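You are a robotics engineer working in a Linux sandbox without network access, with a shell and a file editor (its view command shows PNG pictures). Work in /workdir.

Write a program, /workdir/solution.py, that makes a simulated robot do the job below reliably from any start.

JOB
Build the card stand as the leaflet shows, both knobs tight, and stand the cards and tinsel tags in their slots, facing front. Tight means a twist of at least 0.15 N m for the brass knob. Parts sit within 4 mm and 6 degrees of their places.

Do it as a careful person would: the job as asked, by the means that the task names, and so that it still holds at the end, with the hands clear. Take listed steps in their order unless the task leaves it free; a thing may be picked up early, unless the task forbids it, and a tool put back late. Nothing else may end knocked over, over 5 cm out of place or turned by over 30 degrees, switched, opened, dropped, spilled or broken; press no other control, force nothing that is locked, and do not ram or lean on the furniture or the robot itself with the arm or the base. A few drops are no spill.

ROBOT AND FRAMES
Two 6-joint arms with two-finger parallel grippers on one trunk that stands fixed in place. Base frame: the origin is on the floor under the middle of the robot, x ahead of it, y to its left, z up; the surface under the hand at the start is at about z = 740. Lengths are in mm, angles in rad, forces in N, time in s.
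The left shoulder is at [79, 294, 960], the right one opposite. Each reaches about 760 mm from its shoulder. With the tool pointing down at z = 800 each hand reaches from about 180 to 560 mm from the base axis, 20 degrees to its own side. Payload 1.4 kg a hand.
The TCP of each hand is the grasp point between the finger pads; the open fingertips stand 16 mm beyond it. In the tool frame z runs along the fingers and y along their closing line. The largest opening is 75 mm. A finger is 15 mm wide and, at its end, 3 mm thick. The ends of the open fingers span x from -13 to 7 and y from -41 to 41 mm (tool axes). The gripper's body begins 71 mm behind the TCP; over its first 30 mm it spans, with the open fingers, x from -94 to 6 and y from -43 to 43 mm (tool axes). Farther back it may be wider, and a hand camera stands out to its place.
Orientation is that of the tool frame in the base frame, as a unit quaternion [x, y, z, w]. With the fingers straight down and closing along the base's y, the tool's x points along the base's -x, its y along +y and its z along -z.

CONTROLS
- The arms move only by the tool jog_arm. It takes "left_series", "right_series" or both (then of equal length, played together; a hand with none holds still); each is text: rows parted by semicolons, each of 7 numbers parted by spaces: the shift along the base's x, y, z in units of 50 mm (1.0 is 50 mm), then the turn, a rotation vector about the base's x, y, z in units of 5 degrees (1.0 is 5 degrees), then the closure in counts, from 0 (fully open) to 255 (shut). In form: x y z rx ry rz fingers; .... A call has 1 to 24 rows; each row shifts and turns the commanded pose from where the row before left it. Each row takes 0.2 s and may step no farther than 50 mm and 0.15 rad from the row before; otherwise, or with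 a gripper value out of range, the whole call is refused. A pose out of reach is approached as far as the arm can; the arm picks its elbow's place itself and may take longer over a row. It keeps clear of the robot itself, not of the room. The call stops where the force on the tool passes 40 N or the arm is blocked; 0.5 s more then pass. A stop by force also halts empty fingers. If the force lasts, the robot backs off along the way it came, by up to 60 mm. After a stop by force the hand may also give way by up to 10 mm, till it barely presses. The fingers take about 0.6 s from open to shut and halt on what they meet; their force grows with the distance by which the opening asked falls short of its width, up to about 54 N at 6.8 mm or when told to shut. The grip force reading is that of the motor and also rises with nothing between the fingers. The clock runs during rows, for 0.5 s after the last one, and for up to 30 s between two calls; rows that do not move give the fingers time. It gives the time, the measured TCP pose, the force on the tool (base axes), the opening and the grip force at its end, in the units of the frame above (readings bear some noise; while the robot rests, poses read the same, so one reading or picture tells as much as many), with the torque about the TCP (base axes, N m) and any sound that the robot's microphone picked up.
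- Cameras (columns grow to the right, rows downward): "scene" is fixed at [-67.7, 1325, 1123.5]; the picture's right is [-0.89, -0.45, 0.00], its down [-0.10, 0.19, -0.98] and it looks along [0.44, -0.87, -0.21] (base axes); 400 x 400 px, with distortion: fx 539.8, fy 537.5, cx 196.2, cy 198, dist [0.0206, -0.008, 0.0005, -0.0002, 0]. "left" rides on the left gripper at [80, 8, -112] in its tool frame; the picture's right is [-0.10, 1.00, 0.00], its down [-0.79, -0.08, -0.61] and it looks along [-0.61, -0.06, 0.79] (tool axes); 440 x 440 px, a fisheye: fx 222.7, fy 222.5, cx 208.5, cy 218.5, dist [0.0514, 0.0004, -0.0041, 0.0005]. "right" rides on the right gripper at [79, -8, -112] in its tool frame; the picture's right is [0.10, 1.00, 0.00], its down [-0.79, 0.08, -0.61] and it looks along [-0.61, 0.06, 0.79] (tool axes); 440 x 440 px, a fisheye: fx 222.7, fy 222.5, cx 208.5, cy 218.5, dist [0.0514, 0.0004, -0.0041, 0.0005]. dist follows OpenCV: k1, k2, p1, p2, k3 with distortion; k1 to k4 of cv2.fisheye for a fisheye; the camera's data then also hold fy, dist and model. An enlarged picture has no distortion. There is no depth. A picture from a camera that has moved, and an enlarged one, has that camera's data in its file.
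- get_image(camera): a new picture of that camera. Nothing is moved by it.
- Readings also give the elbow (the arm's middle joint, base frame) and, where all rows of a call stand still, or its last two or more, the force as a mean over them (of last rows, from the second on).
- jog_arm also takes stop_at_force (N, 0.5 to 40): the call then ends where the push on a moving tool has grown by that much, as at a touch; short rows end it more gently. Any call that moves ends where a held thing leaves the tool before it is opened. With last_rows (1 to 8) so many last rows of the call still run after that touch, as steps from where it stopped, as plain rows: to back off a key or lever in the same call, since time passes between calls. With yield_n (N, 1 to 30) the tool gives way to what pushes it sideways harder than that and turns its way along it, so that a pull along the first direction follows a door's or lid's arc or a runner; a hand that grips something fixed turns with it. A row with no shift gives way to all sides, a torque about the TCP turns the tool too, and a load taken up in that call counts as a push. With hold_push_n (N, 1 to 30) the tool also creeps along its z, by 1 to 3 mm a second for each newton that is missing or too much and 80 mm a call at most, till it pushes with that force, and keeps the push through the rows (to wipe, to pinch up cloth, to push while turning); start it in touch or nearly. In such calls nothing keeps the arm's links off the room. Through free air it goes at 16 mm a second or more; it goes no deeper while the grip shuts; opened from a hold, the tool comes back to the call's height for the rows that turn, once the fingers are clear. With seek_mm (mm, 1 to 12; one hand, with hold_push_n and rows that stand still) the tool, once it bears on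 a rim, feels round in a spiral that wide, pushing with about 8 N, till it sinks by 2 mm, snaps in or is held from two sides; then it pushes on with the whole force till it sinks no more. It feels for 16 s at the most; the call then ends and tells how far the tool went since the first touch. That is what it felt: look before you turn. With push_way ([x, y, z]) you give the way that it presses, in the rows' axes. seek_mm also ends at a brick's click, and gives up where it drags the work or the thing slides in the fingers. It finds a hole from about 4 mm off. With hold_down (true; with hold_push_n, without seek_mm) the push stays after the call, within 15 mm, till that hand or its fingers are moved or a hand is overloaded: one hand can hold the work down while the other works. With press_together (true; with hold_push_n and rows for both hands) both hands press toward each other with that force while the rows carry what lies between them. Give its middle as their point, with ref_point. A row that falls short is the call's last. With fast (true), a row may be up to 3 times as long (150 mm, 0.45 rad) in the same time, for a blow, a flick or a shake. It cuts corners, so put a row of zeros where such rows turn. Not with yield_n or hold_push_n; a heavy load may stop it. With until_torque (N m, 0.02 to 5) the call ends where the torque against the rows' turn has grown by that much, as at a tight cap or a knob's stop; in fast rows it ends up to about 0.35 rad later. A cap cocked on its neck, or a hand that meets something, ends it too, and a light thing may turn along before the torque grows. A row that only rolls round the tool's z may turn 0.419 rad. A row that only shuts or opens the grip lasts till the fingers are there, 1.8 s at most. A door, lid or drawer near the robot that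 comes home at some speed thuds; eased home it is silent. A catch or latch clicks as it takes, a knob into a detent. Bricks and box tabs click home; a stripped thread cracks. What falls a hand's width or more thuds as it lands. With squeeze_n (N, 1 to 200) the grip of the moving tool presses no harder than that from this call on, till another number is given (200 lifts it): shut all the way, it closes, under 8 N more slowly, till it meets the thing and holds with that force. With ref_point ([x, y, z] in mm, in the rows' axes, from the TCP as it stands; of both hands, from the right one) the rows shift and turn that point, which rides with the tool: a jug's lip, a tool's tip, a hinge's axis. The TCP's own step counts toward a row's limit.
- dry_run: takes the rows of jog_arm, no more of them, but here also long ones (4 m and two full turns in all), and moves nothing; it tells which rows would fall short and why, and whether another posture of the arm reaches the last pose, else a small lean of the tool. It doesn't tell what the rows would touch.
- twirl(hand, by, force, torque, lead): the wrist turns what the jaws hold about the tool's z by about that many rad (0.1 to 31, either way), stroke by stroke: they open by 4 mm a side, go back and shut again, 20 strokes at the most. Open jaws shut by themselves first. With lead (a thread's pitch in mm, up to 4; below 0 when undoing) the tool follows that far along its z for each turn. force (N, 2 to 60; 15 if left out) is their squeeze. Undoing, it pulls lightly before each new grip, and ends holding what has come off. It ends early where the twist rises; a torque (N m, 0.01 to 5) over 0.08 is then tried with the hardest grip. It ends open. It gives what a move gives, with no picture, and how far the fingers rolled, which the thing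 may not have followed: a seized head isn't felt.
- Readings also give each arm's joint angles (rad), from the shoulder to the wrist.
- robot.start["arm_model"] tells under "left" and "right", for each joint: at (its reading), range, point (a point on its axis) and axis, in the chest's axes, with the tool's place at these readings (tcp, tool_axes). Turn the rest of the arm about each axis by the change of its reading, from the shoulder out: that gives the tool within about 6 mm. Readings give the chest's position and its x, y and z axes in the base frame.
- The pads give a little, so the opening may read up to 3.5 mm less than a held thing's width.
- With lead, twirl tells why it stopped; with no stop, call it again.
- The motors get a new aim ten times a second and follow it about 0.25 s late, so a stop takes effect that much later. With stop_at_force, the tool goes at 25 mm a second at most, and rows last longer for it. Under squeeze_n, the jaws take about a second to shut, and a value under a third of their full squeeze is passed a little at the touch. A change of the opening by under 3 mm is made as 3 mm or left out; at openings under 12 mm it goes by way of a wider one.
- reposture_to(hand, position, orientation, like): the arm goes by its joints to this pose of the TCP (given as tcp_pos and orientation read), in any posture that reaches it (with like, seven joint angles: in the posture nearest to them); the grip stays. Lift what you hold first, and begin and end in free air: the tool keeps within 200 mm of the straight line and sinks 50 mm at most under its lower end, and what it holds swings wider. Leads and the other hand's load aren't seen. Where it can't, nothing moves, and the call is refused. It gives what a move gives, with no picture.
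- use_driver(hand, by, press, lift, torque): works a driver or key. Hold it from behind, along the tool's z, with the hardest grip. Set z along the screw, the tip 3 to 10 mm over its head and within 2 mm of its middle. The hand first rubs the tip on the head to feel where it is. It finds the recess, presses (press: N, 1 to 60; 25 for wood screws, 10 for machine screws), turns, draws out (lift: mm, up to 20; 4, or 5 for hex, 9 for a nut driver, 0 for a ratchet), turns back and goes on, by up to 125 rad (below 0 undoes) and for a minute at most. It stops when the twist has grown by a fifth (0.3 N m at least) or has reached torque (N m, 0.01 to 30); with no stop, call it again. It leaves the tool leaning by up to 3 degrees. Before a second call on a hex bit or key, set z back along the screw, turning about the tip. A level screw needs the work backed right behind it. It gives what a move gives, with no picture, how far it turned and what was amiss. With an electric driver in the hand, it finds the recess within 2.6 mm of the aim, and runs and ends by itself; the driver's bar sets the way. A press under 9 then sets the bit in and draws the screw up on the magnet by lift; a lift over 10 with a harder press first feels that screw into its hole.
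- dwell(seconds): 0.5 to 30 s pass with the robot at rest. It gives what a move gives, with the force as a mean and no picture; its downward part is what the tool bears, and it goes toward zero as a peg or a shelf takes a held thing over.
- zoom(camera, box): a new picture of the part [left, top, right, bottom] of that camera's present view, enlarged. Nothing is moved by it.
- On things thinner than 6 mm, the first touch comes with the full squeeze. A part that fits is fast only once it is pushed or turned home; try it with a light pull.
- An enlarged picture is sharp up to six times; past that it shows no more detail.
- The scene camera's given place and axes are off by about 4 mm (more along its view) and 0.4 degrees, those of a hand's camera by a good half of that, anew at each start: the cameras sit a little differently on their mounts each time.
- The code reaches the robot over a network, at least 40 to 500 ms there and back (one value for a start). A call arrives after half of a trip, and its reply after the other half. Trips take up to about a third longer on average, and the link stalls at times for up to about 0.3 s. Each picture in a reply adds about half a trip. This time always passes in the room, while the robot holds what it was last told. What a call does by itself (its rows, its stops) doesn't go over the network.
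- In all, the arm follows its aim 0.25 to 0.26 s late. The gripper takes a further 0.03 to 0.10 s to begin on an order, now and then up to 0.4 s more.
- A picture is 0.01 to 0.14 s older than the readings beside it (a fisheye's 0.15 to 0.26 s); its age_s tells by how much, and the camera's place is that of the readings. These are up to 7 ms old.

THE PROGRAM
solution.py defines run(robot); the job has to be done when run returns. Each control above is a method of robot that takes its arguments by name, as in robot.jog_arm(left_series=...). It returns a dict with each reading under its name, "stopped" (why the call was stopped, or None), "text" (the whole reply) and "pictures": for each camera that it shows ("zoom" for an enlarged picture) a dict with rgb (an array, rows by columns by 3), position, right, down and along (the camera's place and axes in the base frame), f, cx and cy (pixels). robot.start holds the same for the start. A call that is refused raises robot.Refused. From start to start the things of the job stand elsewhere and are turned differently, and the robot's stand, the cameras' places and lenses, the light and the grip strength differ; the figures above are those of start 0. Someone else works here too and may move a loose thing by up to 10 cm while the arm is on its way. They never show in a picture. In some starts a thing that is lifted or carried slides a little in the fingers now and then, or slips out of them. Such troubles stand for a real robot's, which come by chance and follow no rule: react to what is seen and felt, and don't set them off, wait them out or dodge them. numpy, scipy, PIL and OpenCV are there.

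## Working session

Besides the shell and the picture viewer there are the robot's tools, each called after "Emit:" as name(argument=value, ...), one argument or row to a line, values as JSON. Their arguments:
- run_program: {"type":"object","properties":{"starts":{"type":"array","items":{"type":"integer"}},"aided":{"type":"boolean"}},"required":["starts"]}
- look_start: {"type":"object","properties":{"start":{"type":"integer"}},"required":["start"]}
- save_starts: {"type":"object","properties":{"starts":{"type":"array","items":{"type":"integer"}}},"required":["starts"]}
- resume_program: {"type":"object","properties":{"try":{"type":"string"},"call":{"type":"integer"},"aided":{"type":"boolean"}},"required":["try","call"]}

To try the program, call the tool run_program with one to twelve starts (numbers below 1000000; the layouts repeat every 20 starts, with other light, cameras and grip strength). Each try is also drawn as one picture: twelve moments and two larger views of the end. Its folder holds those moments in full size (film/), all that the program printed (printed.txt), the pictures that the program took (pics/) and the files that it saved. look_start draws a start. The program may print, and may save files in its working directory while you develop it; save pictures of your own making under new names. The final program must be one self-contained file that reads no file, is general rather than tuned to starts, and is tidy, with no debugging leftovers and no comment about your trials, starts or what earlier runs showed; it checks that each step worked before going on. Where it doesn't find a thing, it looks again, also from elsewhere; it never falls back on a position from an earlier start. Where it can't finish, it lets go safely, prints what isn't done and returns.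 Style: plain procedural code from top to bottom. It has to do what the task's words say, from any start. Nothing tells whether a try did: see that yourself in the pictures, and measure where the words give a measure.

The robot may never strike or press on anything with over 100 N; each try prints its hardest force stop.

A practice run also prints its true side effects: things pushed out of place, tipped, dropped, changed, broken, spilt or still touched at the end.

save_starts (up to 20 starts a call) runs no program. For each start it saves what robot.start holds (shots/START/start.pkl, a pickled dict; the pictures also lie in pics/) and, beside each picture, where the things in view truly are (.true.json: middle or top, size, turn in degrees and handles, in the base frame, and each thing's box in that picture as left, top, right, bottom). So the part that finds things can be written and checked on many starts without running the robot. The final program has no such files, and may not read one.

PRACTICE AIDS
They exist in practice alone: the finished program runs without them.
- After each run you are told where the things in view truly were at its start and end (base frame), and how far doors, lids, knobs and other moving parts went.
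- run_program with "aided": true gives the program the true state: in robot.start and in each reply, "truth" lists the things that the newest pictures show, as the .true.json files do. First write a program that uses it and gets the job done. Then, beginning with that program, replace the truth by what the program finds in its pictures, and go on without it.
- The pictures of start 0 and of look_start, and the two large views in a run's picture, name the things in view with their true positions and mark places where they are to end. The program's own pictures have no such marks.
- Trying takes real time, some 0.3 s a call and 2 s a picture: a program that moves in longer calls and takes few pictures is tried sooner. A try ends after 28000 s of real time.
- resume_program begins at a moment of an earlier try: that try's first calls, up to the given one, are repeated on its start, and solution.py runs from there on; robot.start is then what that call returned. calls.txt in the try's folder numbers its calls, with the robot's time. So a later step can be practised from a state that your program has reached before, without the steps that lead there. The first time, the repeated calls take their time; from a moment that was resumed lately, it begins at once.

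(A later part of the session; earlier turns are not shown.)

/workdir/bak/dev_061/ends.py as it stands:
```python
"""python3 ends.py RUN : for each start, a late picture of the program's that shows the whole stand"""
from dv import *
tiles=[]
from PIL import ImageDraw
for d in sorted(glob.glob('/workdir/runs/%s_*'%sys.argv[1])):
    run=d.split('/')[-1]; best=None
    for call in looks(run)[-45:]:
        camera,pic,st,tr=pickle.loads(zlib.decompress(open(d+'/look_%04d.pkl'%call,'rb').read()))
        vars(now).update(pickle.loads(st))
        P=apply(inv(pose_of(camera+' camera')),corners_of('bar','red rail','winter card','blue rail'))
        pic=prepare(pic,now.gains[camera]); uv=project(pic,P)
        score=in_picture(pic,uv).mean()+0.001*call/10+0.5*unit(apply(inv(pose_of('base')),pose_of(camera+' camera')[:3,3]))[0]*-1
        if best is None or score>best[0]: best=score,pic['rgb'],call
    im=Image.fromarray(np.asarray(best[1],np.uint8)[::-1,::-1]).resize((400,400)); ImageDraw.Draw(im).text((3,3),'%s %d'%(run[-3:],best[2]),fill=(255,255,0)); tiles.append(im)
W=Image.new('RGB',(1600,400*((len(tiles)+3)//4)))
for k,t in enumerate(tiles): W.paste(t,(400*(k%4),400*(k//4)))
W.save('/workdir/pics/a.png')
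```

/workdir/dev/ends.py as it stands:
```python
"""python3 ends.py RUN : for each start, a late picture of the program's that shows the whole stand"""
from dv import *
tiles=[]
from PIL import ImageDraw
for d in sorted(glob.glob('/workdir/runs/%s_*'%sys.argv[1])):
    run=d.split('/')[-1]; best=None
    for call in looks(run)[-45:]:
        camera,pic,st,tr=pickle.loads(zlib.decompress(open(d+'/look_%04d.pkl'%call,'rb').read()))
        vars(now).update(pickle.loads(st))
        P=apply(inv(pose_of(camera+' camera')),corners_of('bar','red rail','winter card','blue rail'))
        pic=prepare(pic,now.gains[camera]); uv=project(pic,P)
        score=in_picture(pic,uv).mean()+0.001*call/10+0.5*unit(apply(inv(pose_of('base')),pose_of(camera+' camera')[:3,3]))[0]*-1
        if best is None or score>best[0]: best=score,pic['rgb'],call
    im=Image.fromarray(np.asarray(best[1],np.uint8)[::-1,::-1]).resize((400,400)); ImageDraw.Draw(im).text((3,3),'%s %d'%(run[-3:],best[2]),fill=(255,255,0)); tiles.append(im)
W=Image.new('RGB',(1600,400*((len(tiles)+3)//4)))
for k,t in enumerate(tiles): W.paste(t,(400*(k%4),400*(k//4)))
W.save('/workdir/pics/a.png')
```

Emit:
run_program(
  starts=[168,169,170,171,172,173,174,175,176,177,178,179],
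)

```text
start 168: the program ran to its end; ended at 2337 s after 1068 calls; force stops 0; side effects: none; picture: runs/063_start168/film.png
truly, at the start (base frame, mm): stand base middle [506.0, 44.0, 768.0], turned -97.0 degrees; stepped side middle [354.0, -331.0, 804.0], turned -92.0 degrees; stepped side middle [434.0, -333.0, 804.0], turned -92.0 degrees; red rail middle [460.0, 349.0, 770.0], turned -5.0 degrees; green rail middle [504.0, 513.0, 751.0], turned 169.0 degrees; blue rail middle [455.0, 297.0, 770.0], turned -5.0 degrees; post middle [304.0, 104.0, 753.0], turned 85.0 degrees; post middle [347.0, 101.0, 753.0], turned 85.0 degrees; top bar middle [464.0, 400.0, 767.0], turned -5.0 degrees; tinsel tag middle [378.0, -208.0, 795.0], turned -92.0 degrees; tinsel tag middle [421.0, -209.0, 795.0], turned -92.0 degrees; tinsel tag middle [506.0, -212.0, 795.0], turned -92.0 degrees; tinsel tag middle [592.0, -214.0, 795.0], turned -92.0 degrees; tinsel tag middle [335.0, -207.0, 795.0], turned -92.0 degrees; tinsel tag middle [464.0, -211.0, 795.0], turned -92.0 degrees; tinsel tag middle [549.0, -213.0, 795.0], turned -92.0 degrees
truly, at the end (base frame, mm): stand base middle [479.0, 42.0, 768.0], turned -91.0 degrees; stepped side middle [463.0, 161.0, 806.0], turned -1.0 degrees; stepped side middle [458.0, -75.0, 806.0], turned -1.0 degrees; red rail middle [420.0, 43.0, 787.0], turned -91.0 degrees; green rail middle [461.0, 42.0, 825.0], turned -91.0 degrees; blue rail middle [500.0, 42.0, 863.0], turned -91.0 degrees; post middle [548.0, 189.0, 865.0], turned -92.0 degrees; post middle [541.0, -108.0, 865.0], turned -2.0 degrees; top bar middle [545.0, 41.0, 946.0], turned -91.0 degrees; tinsel tag middle [417.0, 162.0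, 835.0], turned -91.0 degrees; tinsel tag middle [415.0, 83.0, 835.0], turned -91.0 degrees; tinsel tag middle [413.0, 4.0, 835.0], turned -91.0 degrees; tinsel tag middle [411.0, -75.0, 835.0], turned -91.0 degrees; tinsel tag middle [456.0, 121.0, 873.0], turned -91.0 degrees; tinsel tag middle [454.0, 43.0, 873.0], turned -91.0 degrees; tinsel tag middle [453.0, -36.0, 873.0], turned -91.0 degrees
side 0: the base does not slide
The stand is built and all cards and tags are in.

start 169: the program ran to its end; ended at 2274 s after 1090 calls; force stops 0; side effects: none; picture: runs/063_start169/film.png
truly, at the start (base frame, mm): stand base middle [436.0, 119.0, 768.0], turned -86.0 degrees; stepped side middle [243.0, -280.0, 804.0], turned -90.0 degrees; stepped side middle [323.0, -280.0, 804.0], turned -90.0 degrees; red rail middle [378.0, 399.0, 770.0], turned 0.0 degrees; green rail middle [393.0, 564.0, 753.0], turned 1.0 degrees; blue rail middle [378.0, 347.0, 770.0], turned 0.0 degrees; post middle [209.0, 163.0, 753.0], turned 88.0 degrees; post middle [253.0, 161.0, 753.0], turned 88.0 degrees; top bar middle [378.0, 451.0, 767.0], turned 0.0 degrees; tinsel tag middle [264.0, -157.0, 795.0], turned -90.0 degrees; tinsel tag middle [306.0, -157.0, 795.0], turned -90.0 degrees; tinsel tag middle [392.0, -157.0, 795.0], turned -90.0 degrees; tinsel tag middle [478.0, -157.0, 795.0], turned -90.0 degrees; tinsel tag middle [220.0, -157.0, 795.0], turned -90.0 degrees; tinsel tag middle [350.0, -157.0, 795.0], turned -90.0 degrees; tinsel tag middle [435.0, -157.0, 795.0], turned -90.0 degrees
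truly, at the end (base frame, mm): stand base middle [435.0, 119.0, 768.0], turned -86.0 degrees; stepped side middle [409.0, 236.0, 806.0], turned 4.0 degrees; stepped side middle [426.0, 0.0, 806.0], turned 4.0 degrees; red rail middle [378.0, 114.0, 787.0], turned -86.0 degrees; green rail middle [418.0, 118.0, 825.0], turned -86.0 degrees; blue rail middle [457.0, 121.0, 863.0], turned -86.0 degrees; post middle [490.0, 272.0, 865.0], turned 93.0 degrees; post middle [513.0, -23.0, 865.0], turned 3.0 degrees; top bar middle [502.0, 124.0, 946.0], turned -86.0 degrees; tinsel tag middle [362.0, 233.0, 835.0], turned -86.0 degrees; tinsel tag middle [368.0, 154.0, 835.0], turned -86.0 degrees; tinsel tag middle [375.0, 75.0, 835.0], turned -86.0 degrees; tinsel tag middle [381.0, -4.0, 835.0], turned -86.0 degrees; tinsel tag middle [405.0, 196.0, 873.0], turned -86.0 degrees; tinsel tag middle [416.0, 118.0, 874.0], turned -86.0 degrees; tinsel tag middle [417.0, 38.0, 873.0], turned -86.0 degrees
knob 1: stopped in row 4 (left hand): the held thing left the tool; the commanded pose is now the measured one
tag 6: the tag 6 does not go in
The stand is built and all cards and tags are in.

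start 170: the program ran to its end; ended at 2110 s after 1011 calls; force stops 0; side effects: none; picture: runs/063_start170/film.png
truly, at the start (base frame, mm): stand base middle [532.0, -3.0, 768.0], turned -81.0 degrees; stepped side middle [322.0, -385.0, 804.0], turned -92.0 degrees; stepped side middle [402.0, -387.0, 804.0], turned -92.0 degrees; red rail middle [467.0, 304.0, 770.0], turned 10.0 degrees; green rail middle [464.0, 449.0, 764.0], turned 20.0 degrees; blue rail middle [476.0, 253.0, 770.0], turned 10.0 degrees; post middle [314.0, 48.0, 753.0], turned 98.0 degrees; post middle [357.0, 55.0, 753.0], turned 98.0 degrees; top bar middle [458.0, 355.0, 767.0], turned 10.0 degrees; tinsel tag middle [347.0, -263.0, 795.0], turned -92.0 degrees; tinsel tag middle [389.0, -264.0, 795.0], turned -92.0 degrees; tinsel tag middle [475.0, -267.0, 795.0], turned -92.0 degrees; tinsel tag middle [561.0, -270.0, 795.0], turned -92.0 degrees; tinsel tag middle [304.0, -261.0, 795.0], turned -92.0 degrees; tinsel tag middle [433.0, -265.0, 795.0], turned -92.0 degrees; tinsel tag middle [518.0, -268.0, 795.0], turned -92.0 degrees
truly, at the end (base frame, mm): stand base middle [480.0, -2.0, 768.0], turned -90.0 degrees; stepped side middle [462.0, 116.0, 806.0], turned 0.0 degrees; stepped side middle [461.0, -120.0, 806.0], turned 0.0 degrees; red rail middle [421.0, -1.0, 787.0], turned -90.0 degrees; green rail middle [462.0, -2.0, 825.0], turned -90.0 degrees; blue rail middle [502.0, -2.0, 863.0], turned -90.0 degrees; post middle [546.0, 146.0, 865.0], turned -91.0 degrees; post middle [545.0, -150.0, 865.0], turned -2.0 degrees; top bar middle [545.0, -3.0, 946.0], turned -90.0 degrees; tinsel tag middle [415.0, 118.0, 835.0], turned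 -90.0 degrees; tinsel tag middle [415.0, 39.0, 835.0], turned -90.0 degrees; tinsel tag middle [415.0, -41.0, 835.0], turned -90.0 degrees; tinsel tag middle [416.0, -120.0, 835.0], turned -90.0 degrees; tinsel tag middle [455.0, 77.0, 873.0], turned -90.0 degrees; tinsel tag middle [455.0, -2.0, 873.0], turned -90.0 degrees; tinsel tag middle [455.0, -81.0, 873.0], turned -90.0 degrees
The stand is built and all cards and tags are in.

start 171: the program ran to its end; ended at 2571 s after 1193 calls; force stops 0; side effects: none; picture: runs/063_start171/film.png
truly, at the start (base frame, mm): stand base middle [539.0, 119.0, 768.0], turned -100.0 degrees; stepped side middle [349.0, -282.0, 804.0], turned -92.0 degrees; stepped side middle [429.0, -284.0, 804.0], turned -92.0 degrees; red rail middle [478.0, 399.0, 770.0], turned 0.0 degrees; green rail middle [444.0, 518.0, 770.0], turned 173.0 degrees; blue rail middle [478.0, 347.0, 770.0], turned 0.0 degrees; post middle [308.0, 139.0, 753.0], turned 99.0 degrees; post middle [352.0, 145.0, 753.0], turned 99.0 degrees; top bar middle [478.0, 451.0, 767.0], turned 0.0 degrees; tinsel tag middle [373.0, -159.0, 795.0], turned -92.0 degrees; tinsel tag middle [416.0, -161.0, 795.0], turned -92.0 degrees; tinsel tag middle [502.0, -163.0, 795.0], turned -92.0 degrees; tinsel tag middle [588.0, -165.0, 795.0], turned -92.0 degrees; tinsel tag middle [330.0, -158.0, 795.0], turned -92.0 degrees; tinsel tag middle [459.0, -162.0, 795.0], turned -92.0 degrees; tinsel tag middle [545.0, -164.0, 795.0], turned -92.0 degrees
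truly, at the end (base frame, mm): stand base middle [482.0, 116.0, 768.0], turned -90.0 degrees; stepped side middle [465.0, 234.0, 806.0], turned -1.0 degrees; stepped side middle [463.0, -2.0, 806.0], turned -1.0 degrees; red rail middle [424.0, 116.0, 787.0], turned -90.0 degrees; green rail middle [464.0, 116.0, 825.0], turned 89.0 degrees; blue rail middle [504.0, 115.0, 863.0], turned -91.0 degrees; post middle [549.0, 264.0, 865.0], turned -92.0 degrees; post middle [547.0, -32.0, 865.0], turned -3.0 degrees; top bar middle [549.0, 115.0, 946.0], turned 89.0 degrees; tinsel tag middle [419.0, 234.0, 835.0], turned -90.0 degrees; tinsel tag middle [418.0, 156.0, 835.0], turned -90.0 degrees; tinsel tag middle [418.0, 77.0, 835.0], turned -90.0 degrees; tinsel tag middle [417.0, -3.0, 835.0], turned -90.0 degrees; tinsel tag middle [459.0, 195.0, 873.0], turned -91.0 degrees; tinsel tag middle [458.0, 116.0, 873.0], turned -91.0 degrees; tinsel tag middle [457.0, 37.0, 873.0], turned -91.0 degrees
yellow card: the yellow card does not sit right
The stand is built and all cards and tags are in.

start 172: the program ran to its end; ended at 1599 s after 751 calls; force stops 0; side effects: none; picture: runs/063_start172/film.png
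truly, at the start (base frame, mm): stand base middle [484.0, 24.0, 768.0], turned -87.0 degrees; stepped side middle [304.0, -377.0, 804.0], turned -92.0 degrees; stepped side middle [384.0, -380.0, 804.0], turned -92.0 degrees; red rail middle [428.0, 299.0, 770.0], turned 0.0 degrees; green rail middle [462.0, 474.0, 763.0], turned -147.0 degrees; blue rail middle [428.0, 247.0, 770.0], turned 0.0 degrees; post middle [287.0, 50.0, 753.0], turned 78.0 degrees; post middle [330.0, 41.0, 753.0], turned 78.0 degrees; top bar middle [428.0, 351.0, 767.0], turned 0.0 degrees; tinsel tag middle [328.0, -255.0, 795.0], turned -92.0 degrees; tinsel tag middle [371.0, -256.0, 795.0], turned -92.0 degrees; tinsel tag middle [457.0, -259.0, 795.0], turned -92.0 degrees; tinsel tag middle [543.0, -262.0, 795.0], turned -92.0 degrees; tinsel tag middle [285.0, -253.0, 795.0], turned -92.0 degrees; tinsel tag middle [414.0, -258.0, 795.0], turned -92.0 degrees; tinsel tag middle [500.0, -260.0, 795.0], turned -92.0 degrees
truly, at the end (base frame, mm): stand base middle [621.0, -28.0, 768.0], turned -151.0 degrees; stepped side middle [716.0, 45.0, 806.0], turned -61.0 degrees; stepped side middle [510.0, -71.0, 806.0], turned -61.0 degrees; red rail middle [594.0, 22.0, 787.0], turned -151.0 degrees; green rail middle [614.0, -13.0, 825.0], turned 29.0 degrees; blue rail middle [632.0, -48.0, 863.0], turned -151.0 degrees; post middle [783.0, -13.0, 865.0], turned -150.0 degrees; post middle [525.0, -158.0, 865.0], turned -61.0 degrees; top bar middle [653.0, -86.0, 946.0], turned -151.0 degrees; tinsel tag middle [328.0, -255.0, 795.0], turned -92.0 degrees; tinsel tag middle [371.0, -256.0, 795.0], turned -92.0 degrees; tinsel tag middle [457.0, -259.0, 795.0], turned -92.0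 degrees; tinsel tag middle [543.0, -262.0, 795.0], turned -92.0 degrees; tinsel tag middle [285.0, -253.0, 795.0], turned -92.0 degrees; tinsel tag middle [414.0, -258.0, 795.0], turned -92.0 degrees; tinsel tag middle [500.0, -260.0, 795.0], turned -92.0 degrees
side 0: the base is not where it was
knob 1: stopped in row 16 (right hand): the held thing left the tool; the commanded pose is now the measured one
knob 1: the knob 1 is not on its stud
knob 1: stopped in row 17 (right hand): the held thing left the tool; the commanded pose is now the measured one
knob 1: stopped in row 5 (right hand): the held thing left the tool; the commanded pose is now the measured one
knob 1: stopped in row 17 (right hand): the held thing left the tool; the commanded pose is now the measured one
knob 1: stopped in row 5 (right hand): the held thing left the tool; the commanded pose is now the measured one
knob 1: stopped in row 16 (right hand): the held thing left the tool; the commanded pose is now the measured one
knob 1: cannot find the base
knob 1: cannot find the base
knob 1: cannot find the base
Not done: knob 1, winter card, navy card, yellow card, tag 0, tag 3, tag 5, tag 1, tag 2, tag 4, tag 6

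start 173: the program ran to its end; ended at 2377 s after 1007 calls; force stops 0; side effects: none; picture: runs/063_start173/film.png
truly, at the start (base frame, mm): stand base middle [428.0, 97.0, 768.0], turned -92.0 degrees; stepped side middle [250.0, -283.0, 804.0], turned -93.0 degrees; stepped side middle [330.0, -287.0, 804.0], turned -93.0 degrees; red rail middle [370.0, 388.0, 770.0], turned -1.0 degrees; green rail middle [387.0, 560.0, 759.0], turned -20.0 degrees; blue rail middle [369.0, 336.0, 770.0], turned -1.0 degrees; post middle [231.0, 151.0, 753.0], turned 86.0 degrees; post middle [275.0, 148.0, 753.0], turned 86.0 degrees; top bar middle [370.0, 440.0, 767.0], turned -1.0 degrees; tinsel tag middle [277.0, -161.0, 795.0], turned -93.0 degrees; tinsel tag middle [320.0, -164.0, 795.0], turned -93.0 degrees; tinsel tag middle [406.0, -168.0, 795.0], turned -93.0 degrees; tinsel tag middle [492.0, -173.0, 795.0], turned -93.0 degrees; tinsel tag middle [234.0, -159.0, 795.0], turned -93.0 degrees; tinsel tag middle [363.0, -166.0, 795.0], turned -93.0 degrees; tinsel tag middle [449.0, -171.0, 795.0], turned -93.0 degrees
truly, at the end (base frame, mm): stand base middle [428.0, 97.0, 768.0], turned -92.0 degrees; stepped side middle [415.0, 215.0, 806.0], turned -2.0 degrees; stepped side middle [405.0, -21.0, 806.0], turned -2.0 degrees; red rail middle [370.0, 98.0, 787.0], turned -92.0 degrees; green rail middle [410.0, 97.0, 825.0], turned -92.0 degrees; blue rail middle [450.0, 95.0, 863.0], turned -92.0 degrees; post middle [500.0, 242.0, 865.0], turned -94.0 degrees; post middle [488.0, -54.0, 865.0], turned -4.0 degrees; top bar middle [495.0, 93.0, 946.0], turned -92.0 degrees; tinsel tag middle [368.0, 216.0, 835.0], turned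 -92.0 degrees; tinsel tag middle [365.0, 138.0, 835.0], turned -92.0 degrees; tinsel tag middle [362.0, 59.0, 835.0], turned -92.0 degrees; tinsel tag middle [359.0, -20.0, 835.0], turned -92.0 degrees; tinsel tag middle [407.0, 176.0, 873.0], turned -92.0 degrees; tinsel tag middle [404.0, 98.0, 873.0], turned -92.0 degrees; tinsel tag middle [400.0, 19.0, 873.0], turned -92.0 degrees
The stand is built and all cards and tags are in.

start 174: the program ran to its end; ended at 2383 s after 1047 calls; force stops 1, the hardest at 40 N; side effects: none; picture: runs/063_start174/film.png
truly, at the start (base frame, mm): stand base middle [596.0, -41.0, 768.0], turned -93.0 degrees; stepped side middle [393.0, -436.0, 804.0], turned -89.0 degrees; stepped side middle [473.0, -435.0, 804.0], turned -89.0 degrees; red rail middle [539.0, 252.0, 770.0], turned 2.0 degrees; green rail middle [519.0, 386.0, 765.0], turned 21.0 degrees; blue rail middle [541.0, 200.0, 770.0], turned 2.0 degrees; post middle [375.0, 15.0, 753.0], turned 95.0 degrees; post middle [419.0, 19.0, 753.0], turned 95.0 degrees; top bar middle [537.0, 304.0, 767.0], turned 2.0 degrees; tinsel tag middle [412.0, -312.0, 795.0], turned -89.0 degrees; tinsel tag middle [455.0, -312.0, 795.0], turned -89.0 degrees; tinsel tag middle [541.0, -311.0, 795.0], turned -89.0 degrees; tinsel tag middle [626.0, -310.0, 795.0], turned -89.0 degrees; tinsel tag middle [369.0, -313.0, 795.0], turned -89.0 degrees; tinsel tag middle [498.0, -312.0, 795.0], turned -89.0 degrees; tinsel tag middle [584.0, -311.0, 795.0], turned -89.0 degrees
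truly, at the end (base frame, mm): stand base middle [507.0, -43.0, 768.0], turned -86.0 degrees; stepped side middle [480.0, 73.0, 806.0], turned 4.0 degrees; stepped side middle [498.0, -162.0, 806.0], turned 4.0 degrees; red rail middle [449.0, -48.0, 787.0], turned -86.0 degrees; green rail middle [489.0, -45.0, 825.0], turned -86.0 degrees; blue rail middle [529.0, -41.0, 863.0], turned -86.0 degrees; post middle [562.0, 109.0, 865.0], turned -86.0 degrees; post middle [583.0, -186.0, 865.0], turned -177.0 degrees; top bar middle [573.0, -39.0, 946.0], turned -86.0 degrees; tinsel tag middle [434.0, 70.0, 835.0], turned -86.0 degrees; tinsel tag middle [440.0, -9.0, 835.0], turned -86.0 degrees; tinsel tag middle [445.0, -87.0, 835.0], turned -86.0 degrees; tinsel tag middle [451.0, -167.0, 835.0], turned -86.0 degrees; tinsel tag middle [477.0, 33.0, 873.0], turned -86.0 degrees; tinsel tag middle [482.0, -46.0, 873.0], turned -86.0 degrees; tinsel tag middle [488.0, -124.0, 873.0], turned -86.0 degrees
rack: the rack does not slide
The stand is built and all cards and tags are in.

start 175: the program ran to its end; ended at 2413 s after 1084 calls; force stops 0; side effects: none; picture: runs/063_start175/film.png
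truly, at the start (base frame, mm): stand base middle [546.0, 135.0, 768.0], turned -84.0 degrees; stepped side middle [350.0, -232.0, 804.0], turned -92.0 degrees; stepped side middle [430.0, -235.0, 804.0], turned -92.0 degrees; red rail middle [478.0, 449.0, 770.0], turned 0.0 degrees; green rail middle [523.0, 642.0, 753.0], turned 10.0 degrees; blue rail middle [478.0, 397.0, 770.0], turned 0.0 degrees; post middle [343.0, 216.0, 753.0], turned 85.0 degrees; post middle [387.0, 212.0, 753.0], turned 85.0 degrees; top bar middle [478.0, 501.0, 767.0], turned 0.0 degrees; tinsel tag middle [375.0, -110.0, 795.0], turned -92.0 degrees; tinsel tag middle [418.0, -112.0, 795.0], turned -92.0 degrees; tinsel tag middle [504.0, -115.0, 795.0], turned -92.0 degrees; tinsel tag middle [590.0, -119.0, 795.0], turned -92.0 degrees; tinsel tag middle [332.0, -108.0, 795.0], turned -92.0 degrees; tinsel tag middle [461.0, -113.0, 795.0], turned -92.0 degrees; tinsel tag middle [547.0, -117.0, 795.0], turned -92.0 degrees
truly, at the end (base frame, mm): stand base middle [478.0, 134.0, 768.0], turned -90.0 degrees; stepped side middle [460.0, 252.0, 806.0], turned 0.0 degrees; stepped side middle [459.0, 16.0, 806.0], turned 0.0 degrees; red rail middle [420.0, 134.0, 787.0], turned -90.0 degrees; green rail middle [460.0, 133.0, 825.0], turned -90.0 degrees; blue rail middle [500.0, 133.0, 863.0], turned -90.0 degrees; post middle [544.0, 282.0, 865.0], turned -1.0 degrees; post middle [543.0, -14.0, 865.0], turned -92.0 degrees; top bar middle [544.0, 133.0, 946.0], turned 90.0 degrees; tinsel tag middle [414.0, 252.0, 835.0], turned -90.0 degrees; tinsel tag middle [414.0, 173.0, 835.0], turned -90.0 degrees; tinsel tag middle [413.0, 95.0, 835.0], turned -90.0 degrees;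 tinsel tag middle [414.0, 16.0, 835.0], turned -90.0 degrees; tinsel tag middle [454.0, 212.0, 873.0], turned -90.0 degrees; tinsel tag middle [453.0, 133.0, 873.0], turned -90.0 degrees; tinsel tag middle [453.0, 55.0, 873.0], turned -90.0 degrees
The stand is built and all cards and tags are in.

start 176: the program ran to its end; ended at 2353 s after 1123 calls; force stops 0; side effects: none; picture: runs/063_start176/film.png
truly, at the start (base frame, mm): stand base middle [478.0, 71.0, 768.0], turned -86.0 degrees; stepped side middle [298.0, -334.0, 804.0], turned -91.0 degrees; stepped side middle [378.0, -335.0, 804.0], turned -91.0 degrees; red rail middle [419.0, 350.0, 770.0], turned -1.0 degrees; green rail middle [393.0, 490.0, 764.0], turned -12.0 degrees; blue rail middle [418.0, 298.0, 770.0], turned -1.0 degrees; post middle [250.0, 80.0, 753.0], turned 90.0 degrees; post middle [294.0, 80.0, 753.0], turned 90.0 degrees; top bar middle [419.0, 402.0, 767.0], turned -1.0 degrees; tinsel tag middle [321.0, -211.0, 795.0], turned -91.0 degrees; tinsel tag middle [363.0, -212.0, 795.0], turned -91.0 degrees; tinsel tag middle [449.0, -214.0, 795.0], turned -91.0 degrees; tinsel tag middle [535.0, -215.0, 795.0], turned -91.0 degrees; tinsel tag middle [277.0, -211.0, 795.0], turned -91.0 degrees; tinsel tag middle [407.0, -213.0, 795.0], turned -91.0 degrees; tinsel tag middle [492.0, -214.0, 795.0], turned -91.0 degrees
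truly, at the end (base frame, mm): stand base middle [450.0, 71.0, 768.0], turned -90.0 degrees; stepped side middle [431.0, 189.0, 806.0], turned 1.0 degrees; stepped side middle [432.0, -47.0, 806.0], turned 0.0 degrees; red rail middle [391.0, 71.0, 787.0], turned -90.0 degrees; green rail middle [432.0, 71.0, 825.0], turned -90.0 degrees; blue rail middle [472.0, 72.0, 863.0], turned -90.0 degrees; post middle [515.0, 220.0, 865.0], turned -91.0 degrees; post middle [516.0, -76.0, 865.0], turned -92.0 degrees; top bar middle [516.0, 71.0, 946.0], turned -90.0 degrees; tinsel tag middle [385.0, 189.0, 835.0], turned -90.0 degrees; tinsel tag middle [385.0, 111.0, 835.0], turned -90.0 degrees; tinsel tag middle [385.0, 32.0, 835.0], turned -90.0 degrees; tinsel tag middle [386.0, -47.0, 835.0], turned -90.0 degrees; tinsel tag middle [425.0, 150.0, 873.0], turned -90.0 degrees; tinsel tag middle [425.0, 72.0, 873.0], turned -90.0 degrees; tinsel tag middle [426.0, -9.0, 873.0], turned -90.0 degrees
rack: the rack does not slide
The stand is built and all cards and tags are in.

start 177: the program ran to its end; ended at 2362 s after 1060 calls; force stops 0; side effects: none; picture: runs/063_start177/film.png
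truly, at the start (base frame, mm): stand base middle [519.0, -41.0, 768.0], turned -103.0 degrees; stepped side middle [343.0, -437.0, 804.0], turned -90.0 degrees; stepped side middle [423.0, -436.0, 804.0], turned -90.0 degrees; red rail middle [478.0, 249.0, 770.0], turned 0.0 degrees; green rail middle [478.0, 353.0, 770.0], turned 0.0 degrees; blue rail middle [478.0, 197.0, 770.0], turned 0.0 degrees; post middle [305.0, -4.0, 753.0], turned 92.0 degrees; post middle [349.0, -2.0, 753.0], turned 92.0 degrees; top bar middle [478.0, 301.0, 767.0], turned 0.0 degrees; tinsel tag middle [363.0, -314.0, 795.0], turned -90.0 degrees; tinsel tag middle [406.0, -313.0, 795.0], turned -90.0 degrees; tinsel tag middle [492.0, -313.0, 795.0], turned -90.0 degrees; tinsel tag middle [578.0, -313.0, 795.0], turned -90.0 degrees; tinsel tag middle [320.0, -314.0, 795.0], turned -90.0 degrees; tinsel tag middle [449.0, -313.0, 795.0], turned -90.0 degrees; tinsel tag middle [535.0, -313.0, 795.0], turned -90.0 degrees
truly, at the end (base frame, mm): stand base middle [474.0, -44.0, 768.0], turned -91.0 degrees; stepped side middle [457.0, 75.0, 806.0], turned -1.0 degrees; stepped side middle [455.0, -161.0, 806.0], turned -1.0 degrees; red rail middle [416.0, -43.0, 787.0], turned -91.0 degrees; green rail middle [456.0, -44.0, 825.0], turned -91.0 degrees; blue rail middle [496.0, -43.0, 863.0], turned -91.0 degrees; post middle [542.0, 103.0, 865.0], turned -91.0 degrees; post middle [538.0, -192.0, 865.0], turned -3.0 degrees; top bar middle [540.0, -45.0, 946.0], turned -91.0 degrees; tinsel tag middle [411.0, 75.0, 835.0], turned -91.0 degrees; tinsel tag middle [410.0, -3.0, 835.0], turned -91.0 degrees; tinsel tag middle [409.0, -84.0, 835.0], turned -91.0 degrees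; tinsel tag middle [408.0, -162.0, 835.0], turned -91.0 degrees; tinsel tag middle [451.0, 36.0, 873.0], turned -91.0 degrees; tinsel tag middle [450.0, -43.0, 873.0], turned -91.0 degrees; tinsel tag middle [449.0, -123.0, 873.0], turned -91.0 degrees
navy card: the navy card does not sit right
The stand is built and all cards and tags are in.

start 178: the program ran to its end; ended at 2594 s after 1112 calls; force stops 0; side effects: none; picture: runs/063_start178/film.png
truly, at the start (base frame, mm): stand base middle [437.0, 104.0, 768.0], turned -88.0 degrees; stepped side middle [238.0, -275.0, 804.0], turned -94.0 degrees; stepped side middle [318.0, -279.0, 804.0], turned -94.0 degrees; red rail middle [375.0, 400.0, 770.0], turned 3.0 degrees; green rail middle [369.0, 503.0, 770.0], turned 3.0 degrees; blue rail middle [377.0, 348.0, 770.0], turned 3.0 degrees; post middle [222.0, 133.0, 753.0], turned 90.0 degrees; post middle [266.0, 133.0, 753.0], turned 90.0 degrees; top bar middle [372.0, 451.0, 767.0], turned 3.0 degrees; tinsel tag middle [267.0, -153.0, 795.0], turned -94.0 degrees; tinsel tag middle [310.0, -156.0, 795.0], turned -94.0 degrees; tinsel tag middle [396.0, -162.0, 795.0], turned -94.0 degrees; tinsel tag middle [482.0, -168.0, 795.0], turned -94.0 degrees; tinsel tag middle [224.0, -150.0, 795.0], turned -94.0 degrees; tinsel tag middle [353.0, -159.0, 795.0], turned -94.0 degrees; tinsel tag middle [439.0, -165.0, 795.0], turned -94.0 degrees
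truly, at the end (base frame, mm): stand base middle [437.0, 104.0, 768.0], turned -88.0 degrees; stepped side middle [414.0, 222.0, 806.0], turned 2.0 degrees; stepped side middle [424.0, -14.0, 806.0], turned 2.0 degrees; red rail middle [379.0, 103.0, 787.0], turned -88.0 degrees; green rail middle [419.0, 103.0, 825.0], turned -88.0 degrees; blue rail middle [459.0, 105.0, 863.0], turned -88.0 degrees; post middle [497.0, 254.0, 865.0], turned -88.0 degrees; post middle [510.0, -40.0, 865.0], turned 2.0 degrees; top bar middle [504.0, 107.0, 946.0], turned -87.0 degrees; tinsel tag middle [368.0, 221.0, 835.0], turned -88.0 degrees; tinsel tag middle [371.0, 143.0, 835.0], turned -88.0 degrees; tinsel tag middle [375.0, 63.0, 835.0], turned -88.0 degrees; tinsel tag middle [378.0, -15.0, 835.0], turned -88.0 degrees; tinsel tag middle [410.0, 182.0, 873.0], turned -88.0 degrees; tinsel tag middle [413.0, 103.0, 873.0], turned -88.0 degrees; tinsel tag middle [416.0, 23.0, 873.0], turned -88.0 degrees
tag 0: the tag 0 does not go in
base: the red rail had to be pressed down
The stand is built and all cards and tags are in.

start 179: the program ran to its end; ended at 2664 s after 1063 calls; force stops 0; side effects: none; picture: runs/063_start179/film.png
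truly, at the start (base frame, mm): stand base middle [407.0, -17.0, 768.0], turned -95.0 degrees; stepped side middle [260.0, -392.0, 804.0], turned -88.0 degrees; stepped side middle [340.0, -389.0, 804.0], turned -88.0 degrees; red rail middle [378.0, 288.0, 770.0], turned -9.0 degrees; green rail middle [405.0, 471.0, 764.0], turned -156.0 degrees; blue rail middle [370.0, 237.0, 770.0], turned -9.0 degrees; post middle [200.0, 34.0, 753.0], turned 87.0 degrees; post middle [243.0, 32.0, 753.0], turned 87.0 degrees; top bar middle [386.0, 340.0, 767.0], turned -9.0 degrees; tinsel tag middle [276.0, -268.0, 795.0], turned -88.0 degrees; tinsel tag middle [319.0, -267.0, 795.0], turned -88.0 degrees; tinsel tag middle [405.0, -263.0, 795.0], turned -88.0 degrees; tinsel tag middle [491.0, -260.0, 795.0], turned -88.0 degrees; tinsel tag middle [233.0, -270.0, 795.0], turned -88.0 degrees; tinsel tag middle [362.0, -265.0, 795.0], turned -88.0 degrees; tinsel tag middle [448.0, -261.0, 795.0], turned -88.0 degrees
truly, at the end (base frame, mm): stand base middle [407.0, -17.0, 768.0], turned -95.0 degrees; stepped side middle [398.0, 102.0, 806.0], turned -4.0 degrees; stepped side middle [379.0, -133.0, 806.0], turned -4.0 degrees; red rail middle [348.0, -13.0, 787.0], turned -95.0 degrees; green rail middle [389.0, -15.0, 825.0], turned 86.0 degrees; blue rail middle [429.0, -18.0, 863.0], turned -95.0 degrees; post middle [484.0, 126.0, 865.0], turned -96.0 degrees; post middle [461.0, -169.0, 865.0], turned -7.0 degrees; top bar middle [472.0, -22.0, 946.0], turned -95.0 degrees; tinsel tag middle [352.0, 106.0, 835.0], turned -95.0 degrees; tinsel tag middle [345.0, 28.0, 835.0], turned -95.0 degrees; tinsel tag middle [339.0, -52.0, 835.0], turned -95.0 degrees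; tinsel tag middle [333.0, -130.0, 835.0], turned -95.0 degrees; tinsel tag middle [389.0, 65.0, 873.0], turned -94.0 degrees; tinsel tag middle [382.0, -15.0, 873.0], turned -94.0 degrees; tinsel tag middle [376.0, -93.0, 873.0], turned -94.0 degrees
knob 1: the knob 1 does not get tight
The stand is built and all cards and tags are in.
```

```bash
cd /workdir/dev; grep -n "TROUBLE\|== do_step\|== tighten\|slide " /workdir/runs/063_start172/say.txt | sed 's/  */ /g' | cut -c1-130 | head -50; python3 ends.py 063
```

```text
11: 16 slide base [array([464.2, 20. ])]
13: 18 TROUBLE side 0 the base is not where it was
20: 22 == do_step side 0 t=28 real=32 pics=11 cpu=4
54: 49 == do_step side 1 t=88 real=112 pics=19 cpu=6
85: 72 == do_step red rail t=134 real=178 pics=27 cpu=8
131: 102 == do_step green rail t=196 real=267 pics=38 cpu=17
179: 132 == do_step blue rail t=258 real=355 pics=49 cpu=26
241: 172 == do_step post 0 t=348 real=493 pics=62 cpu=36
284: 210 == do_step post 1 t=426 real=606 pics=74 cpu=42
341: 259 == do_step red rail t=531 real=753 pics=89 cpu=50
346: 260 == do_step green rail t=531 real=754 pics=90 cpu=51
351: 262 == do_step blue rail t=534 real=757 pics=91 cpu=51
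353: 262 == do_step bar t=534 real=757 pics=91 cpu=51
415: 308 == do_step knob 0 t=636 real=925 pics=106 cpu=66
449: 340 == tighten knob 0 t=705 real=1021 pics=115 cpu=71
554: 491 == do_step knob 1 t=1040 real=1458 pics=134 cpu=76
585: 520 == tighten knob 1 t=1100 real=1552 pics=141 cpu=79
632: 585 TROUBLE knob 1 stopped in row 16 (right hand): the held thing left the tool; the commanded pose is now the measured one
639: 589 == do_step knob 1 t=1275 real=1883 pics=152 cpu=85
640: 589 == tighten knob 1 t=1275 real=1883 pics=152 cpu=85
656: 607 TROUBLE knob 1 the knob 1 is not on its stud
662: 610 == do_step knob 1 t=1309 real=1932 pics=159 cpu=87
663: 610 == tighten knob 1 t=1309 real=1932 pics=159 cpu=87
681: 630 TROUBLE knob 1 stopped in row 17 (right hand): the held thing left the tool; the commanded pose is now the measured one
688: 634 == do_step knob 1 t=1354 real=2009 pics=166 cpu=91
689: 634 == tighten knob 1 t=1354 real=2009 pics=166 cpu=91
707: 654 TROUBLE knob 1 stopped in row 5 (right hand): the held thing left the tool; the commanded pose is now the measured one
713: 658 == do_step knob 1 t=1397 real=2086 pics=173 cpu=93
714: 658 == tighten knob 1 t=1397 real=2086 pics=173 cpu=93
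730: 676 TROUBLE knob 1 stopped in row 17 (right hand): the held thing left the tool; the commanded pose is now the measured one
736: 679 == do_step knob 1 t=1434 real=2159 pics=180 cpu=96
737: 679 == tighten knob 1 t=1434 real=2159 pics=180 cpu=96
754: 698 TROUBLE knob 1 stopped in row 5 (right hand): the held thing left the tool; the commanded pose is now the measured one
761: 702 == do_step knob 1 t=1475 real=2220 pics=187 cpu=100
762: 702 == tighten knob 1 t=1475 real=2220 pics=187 cpu=100
778: 720 TROUBLE knob 1 stopped in row 16 (right hand): the held thing left the tool; the commanded pose is now the measured one
784: 730 TROUBLE knob 1 cannot find the base
790: 740 TROUBLE knob 1 cannot find the base
796: 750 TROUBLE knob 1 cannot find the base
```

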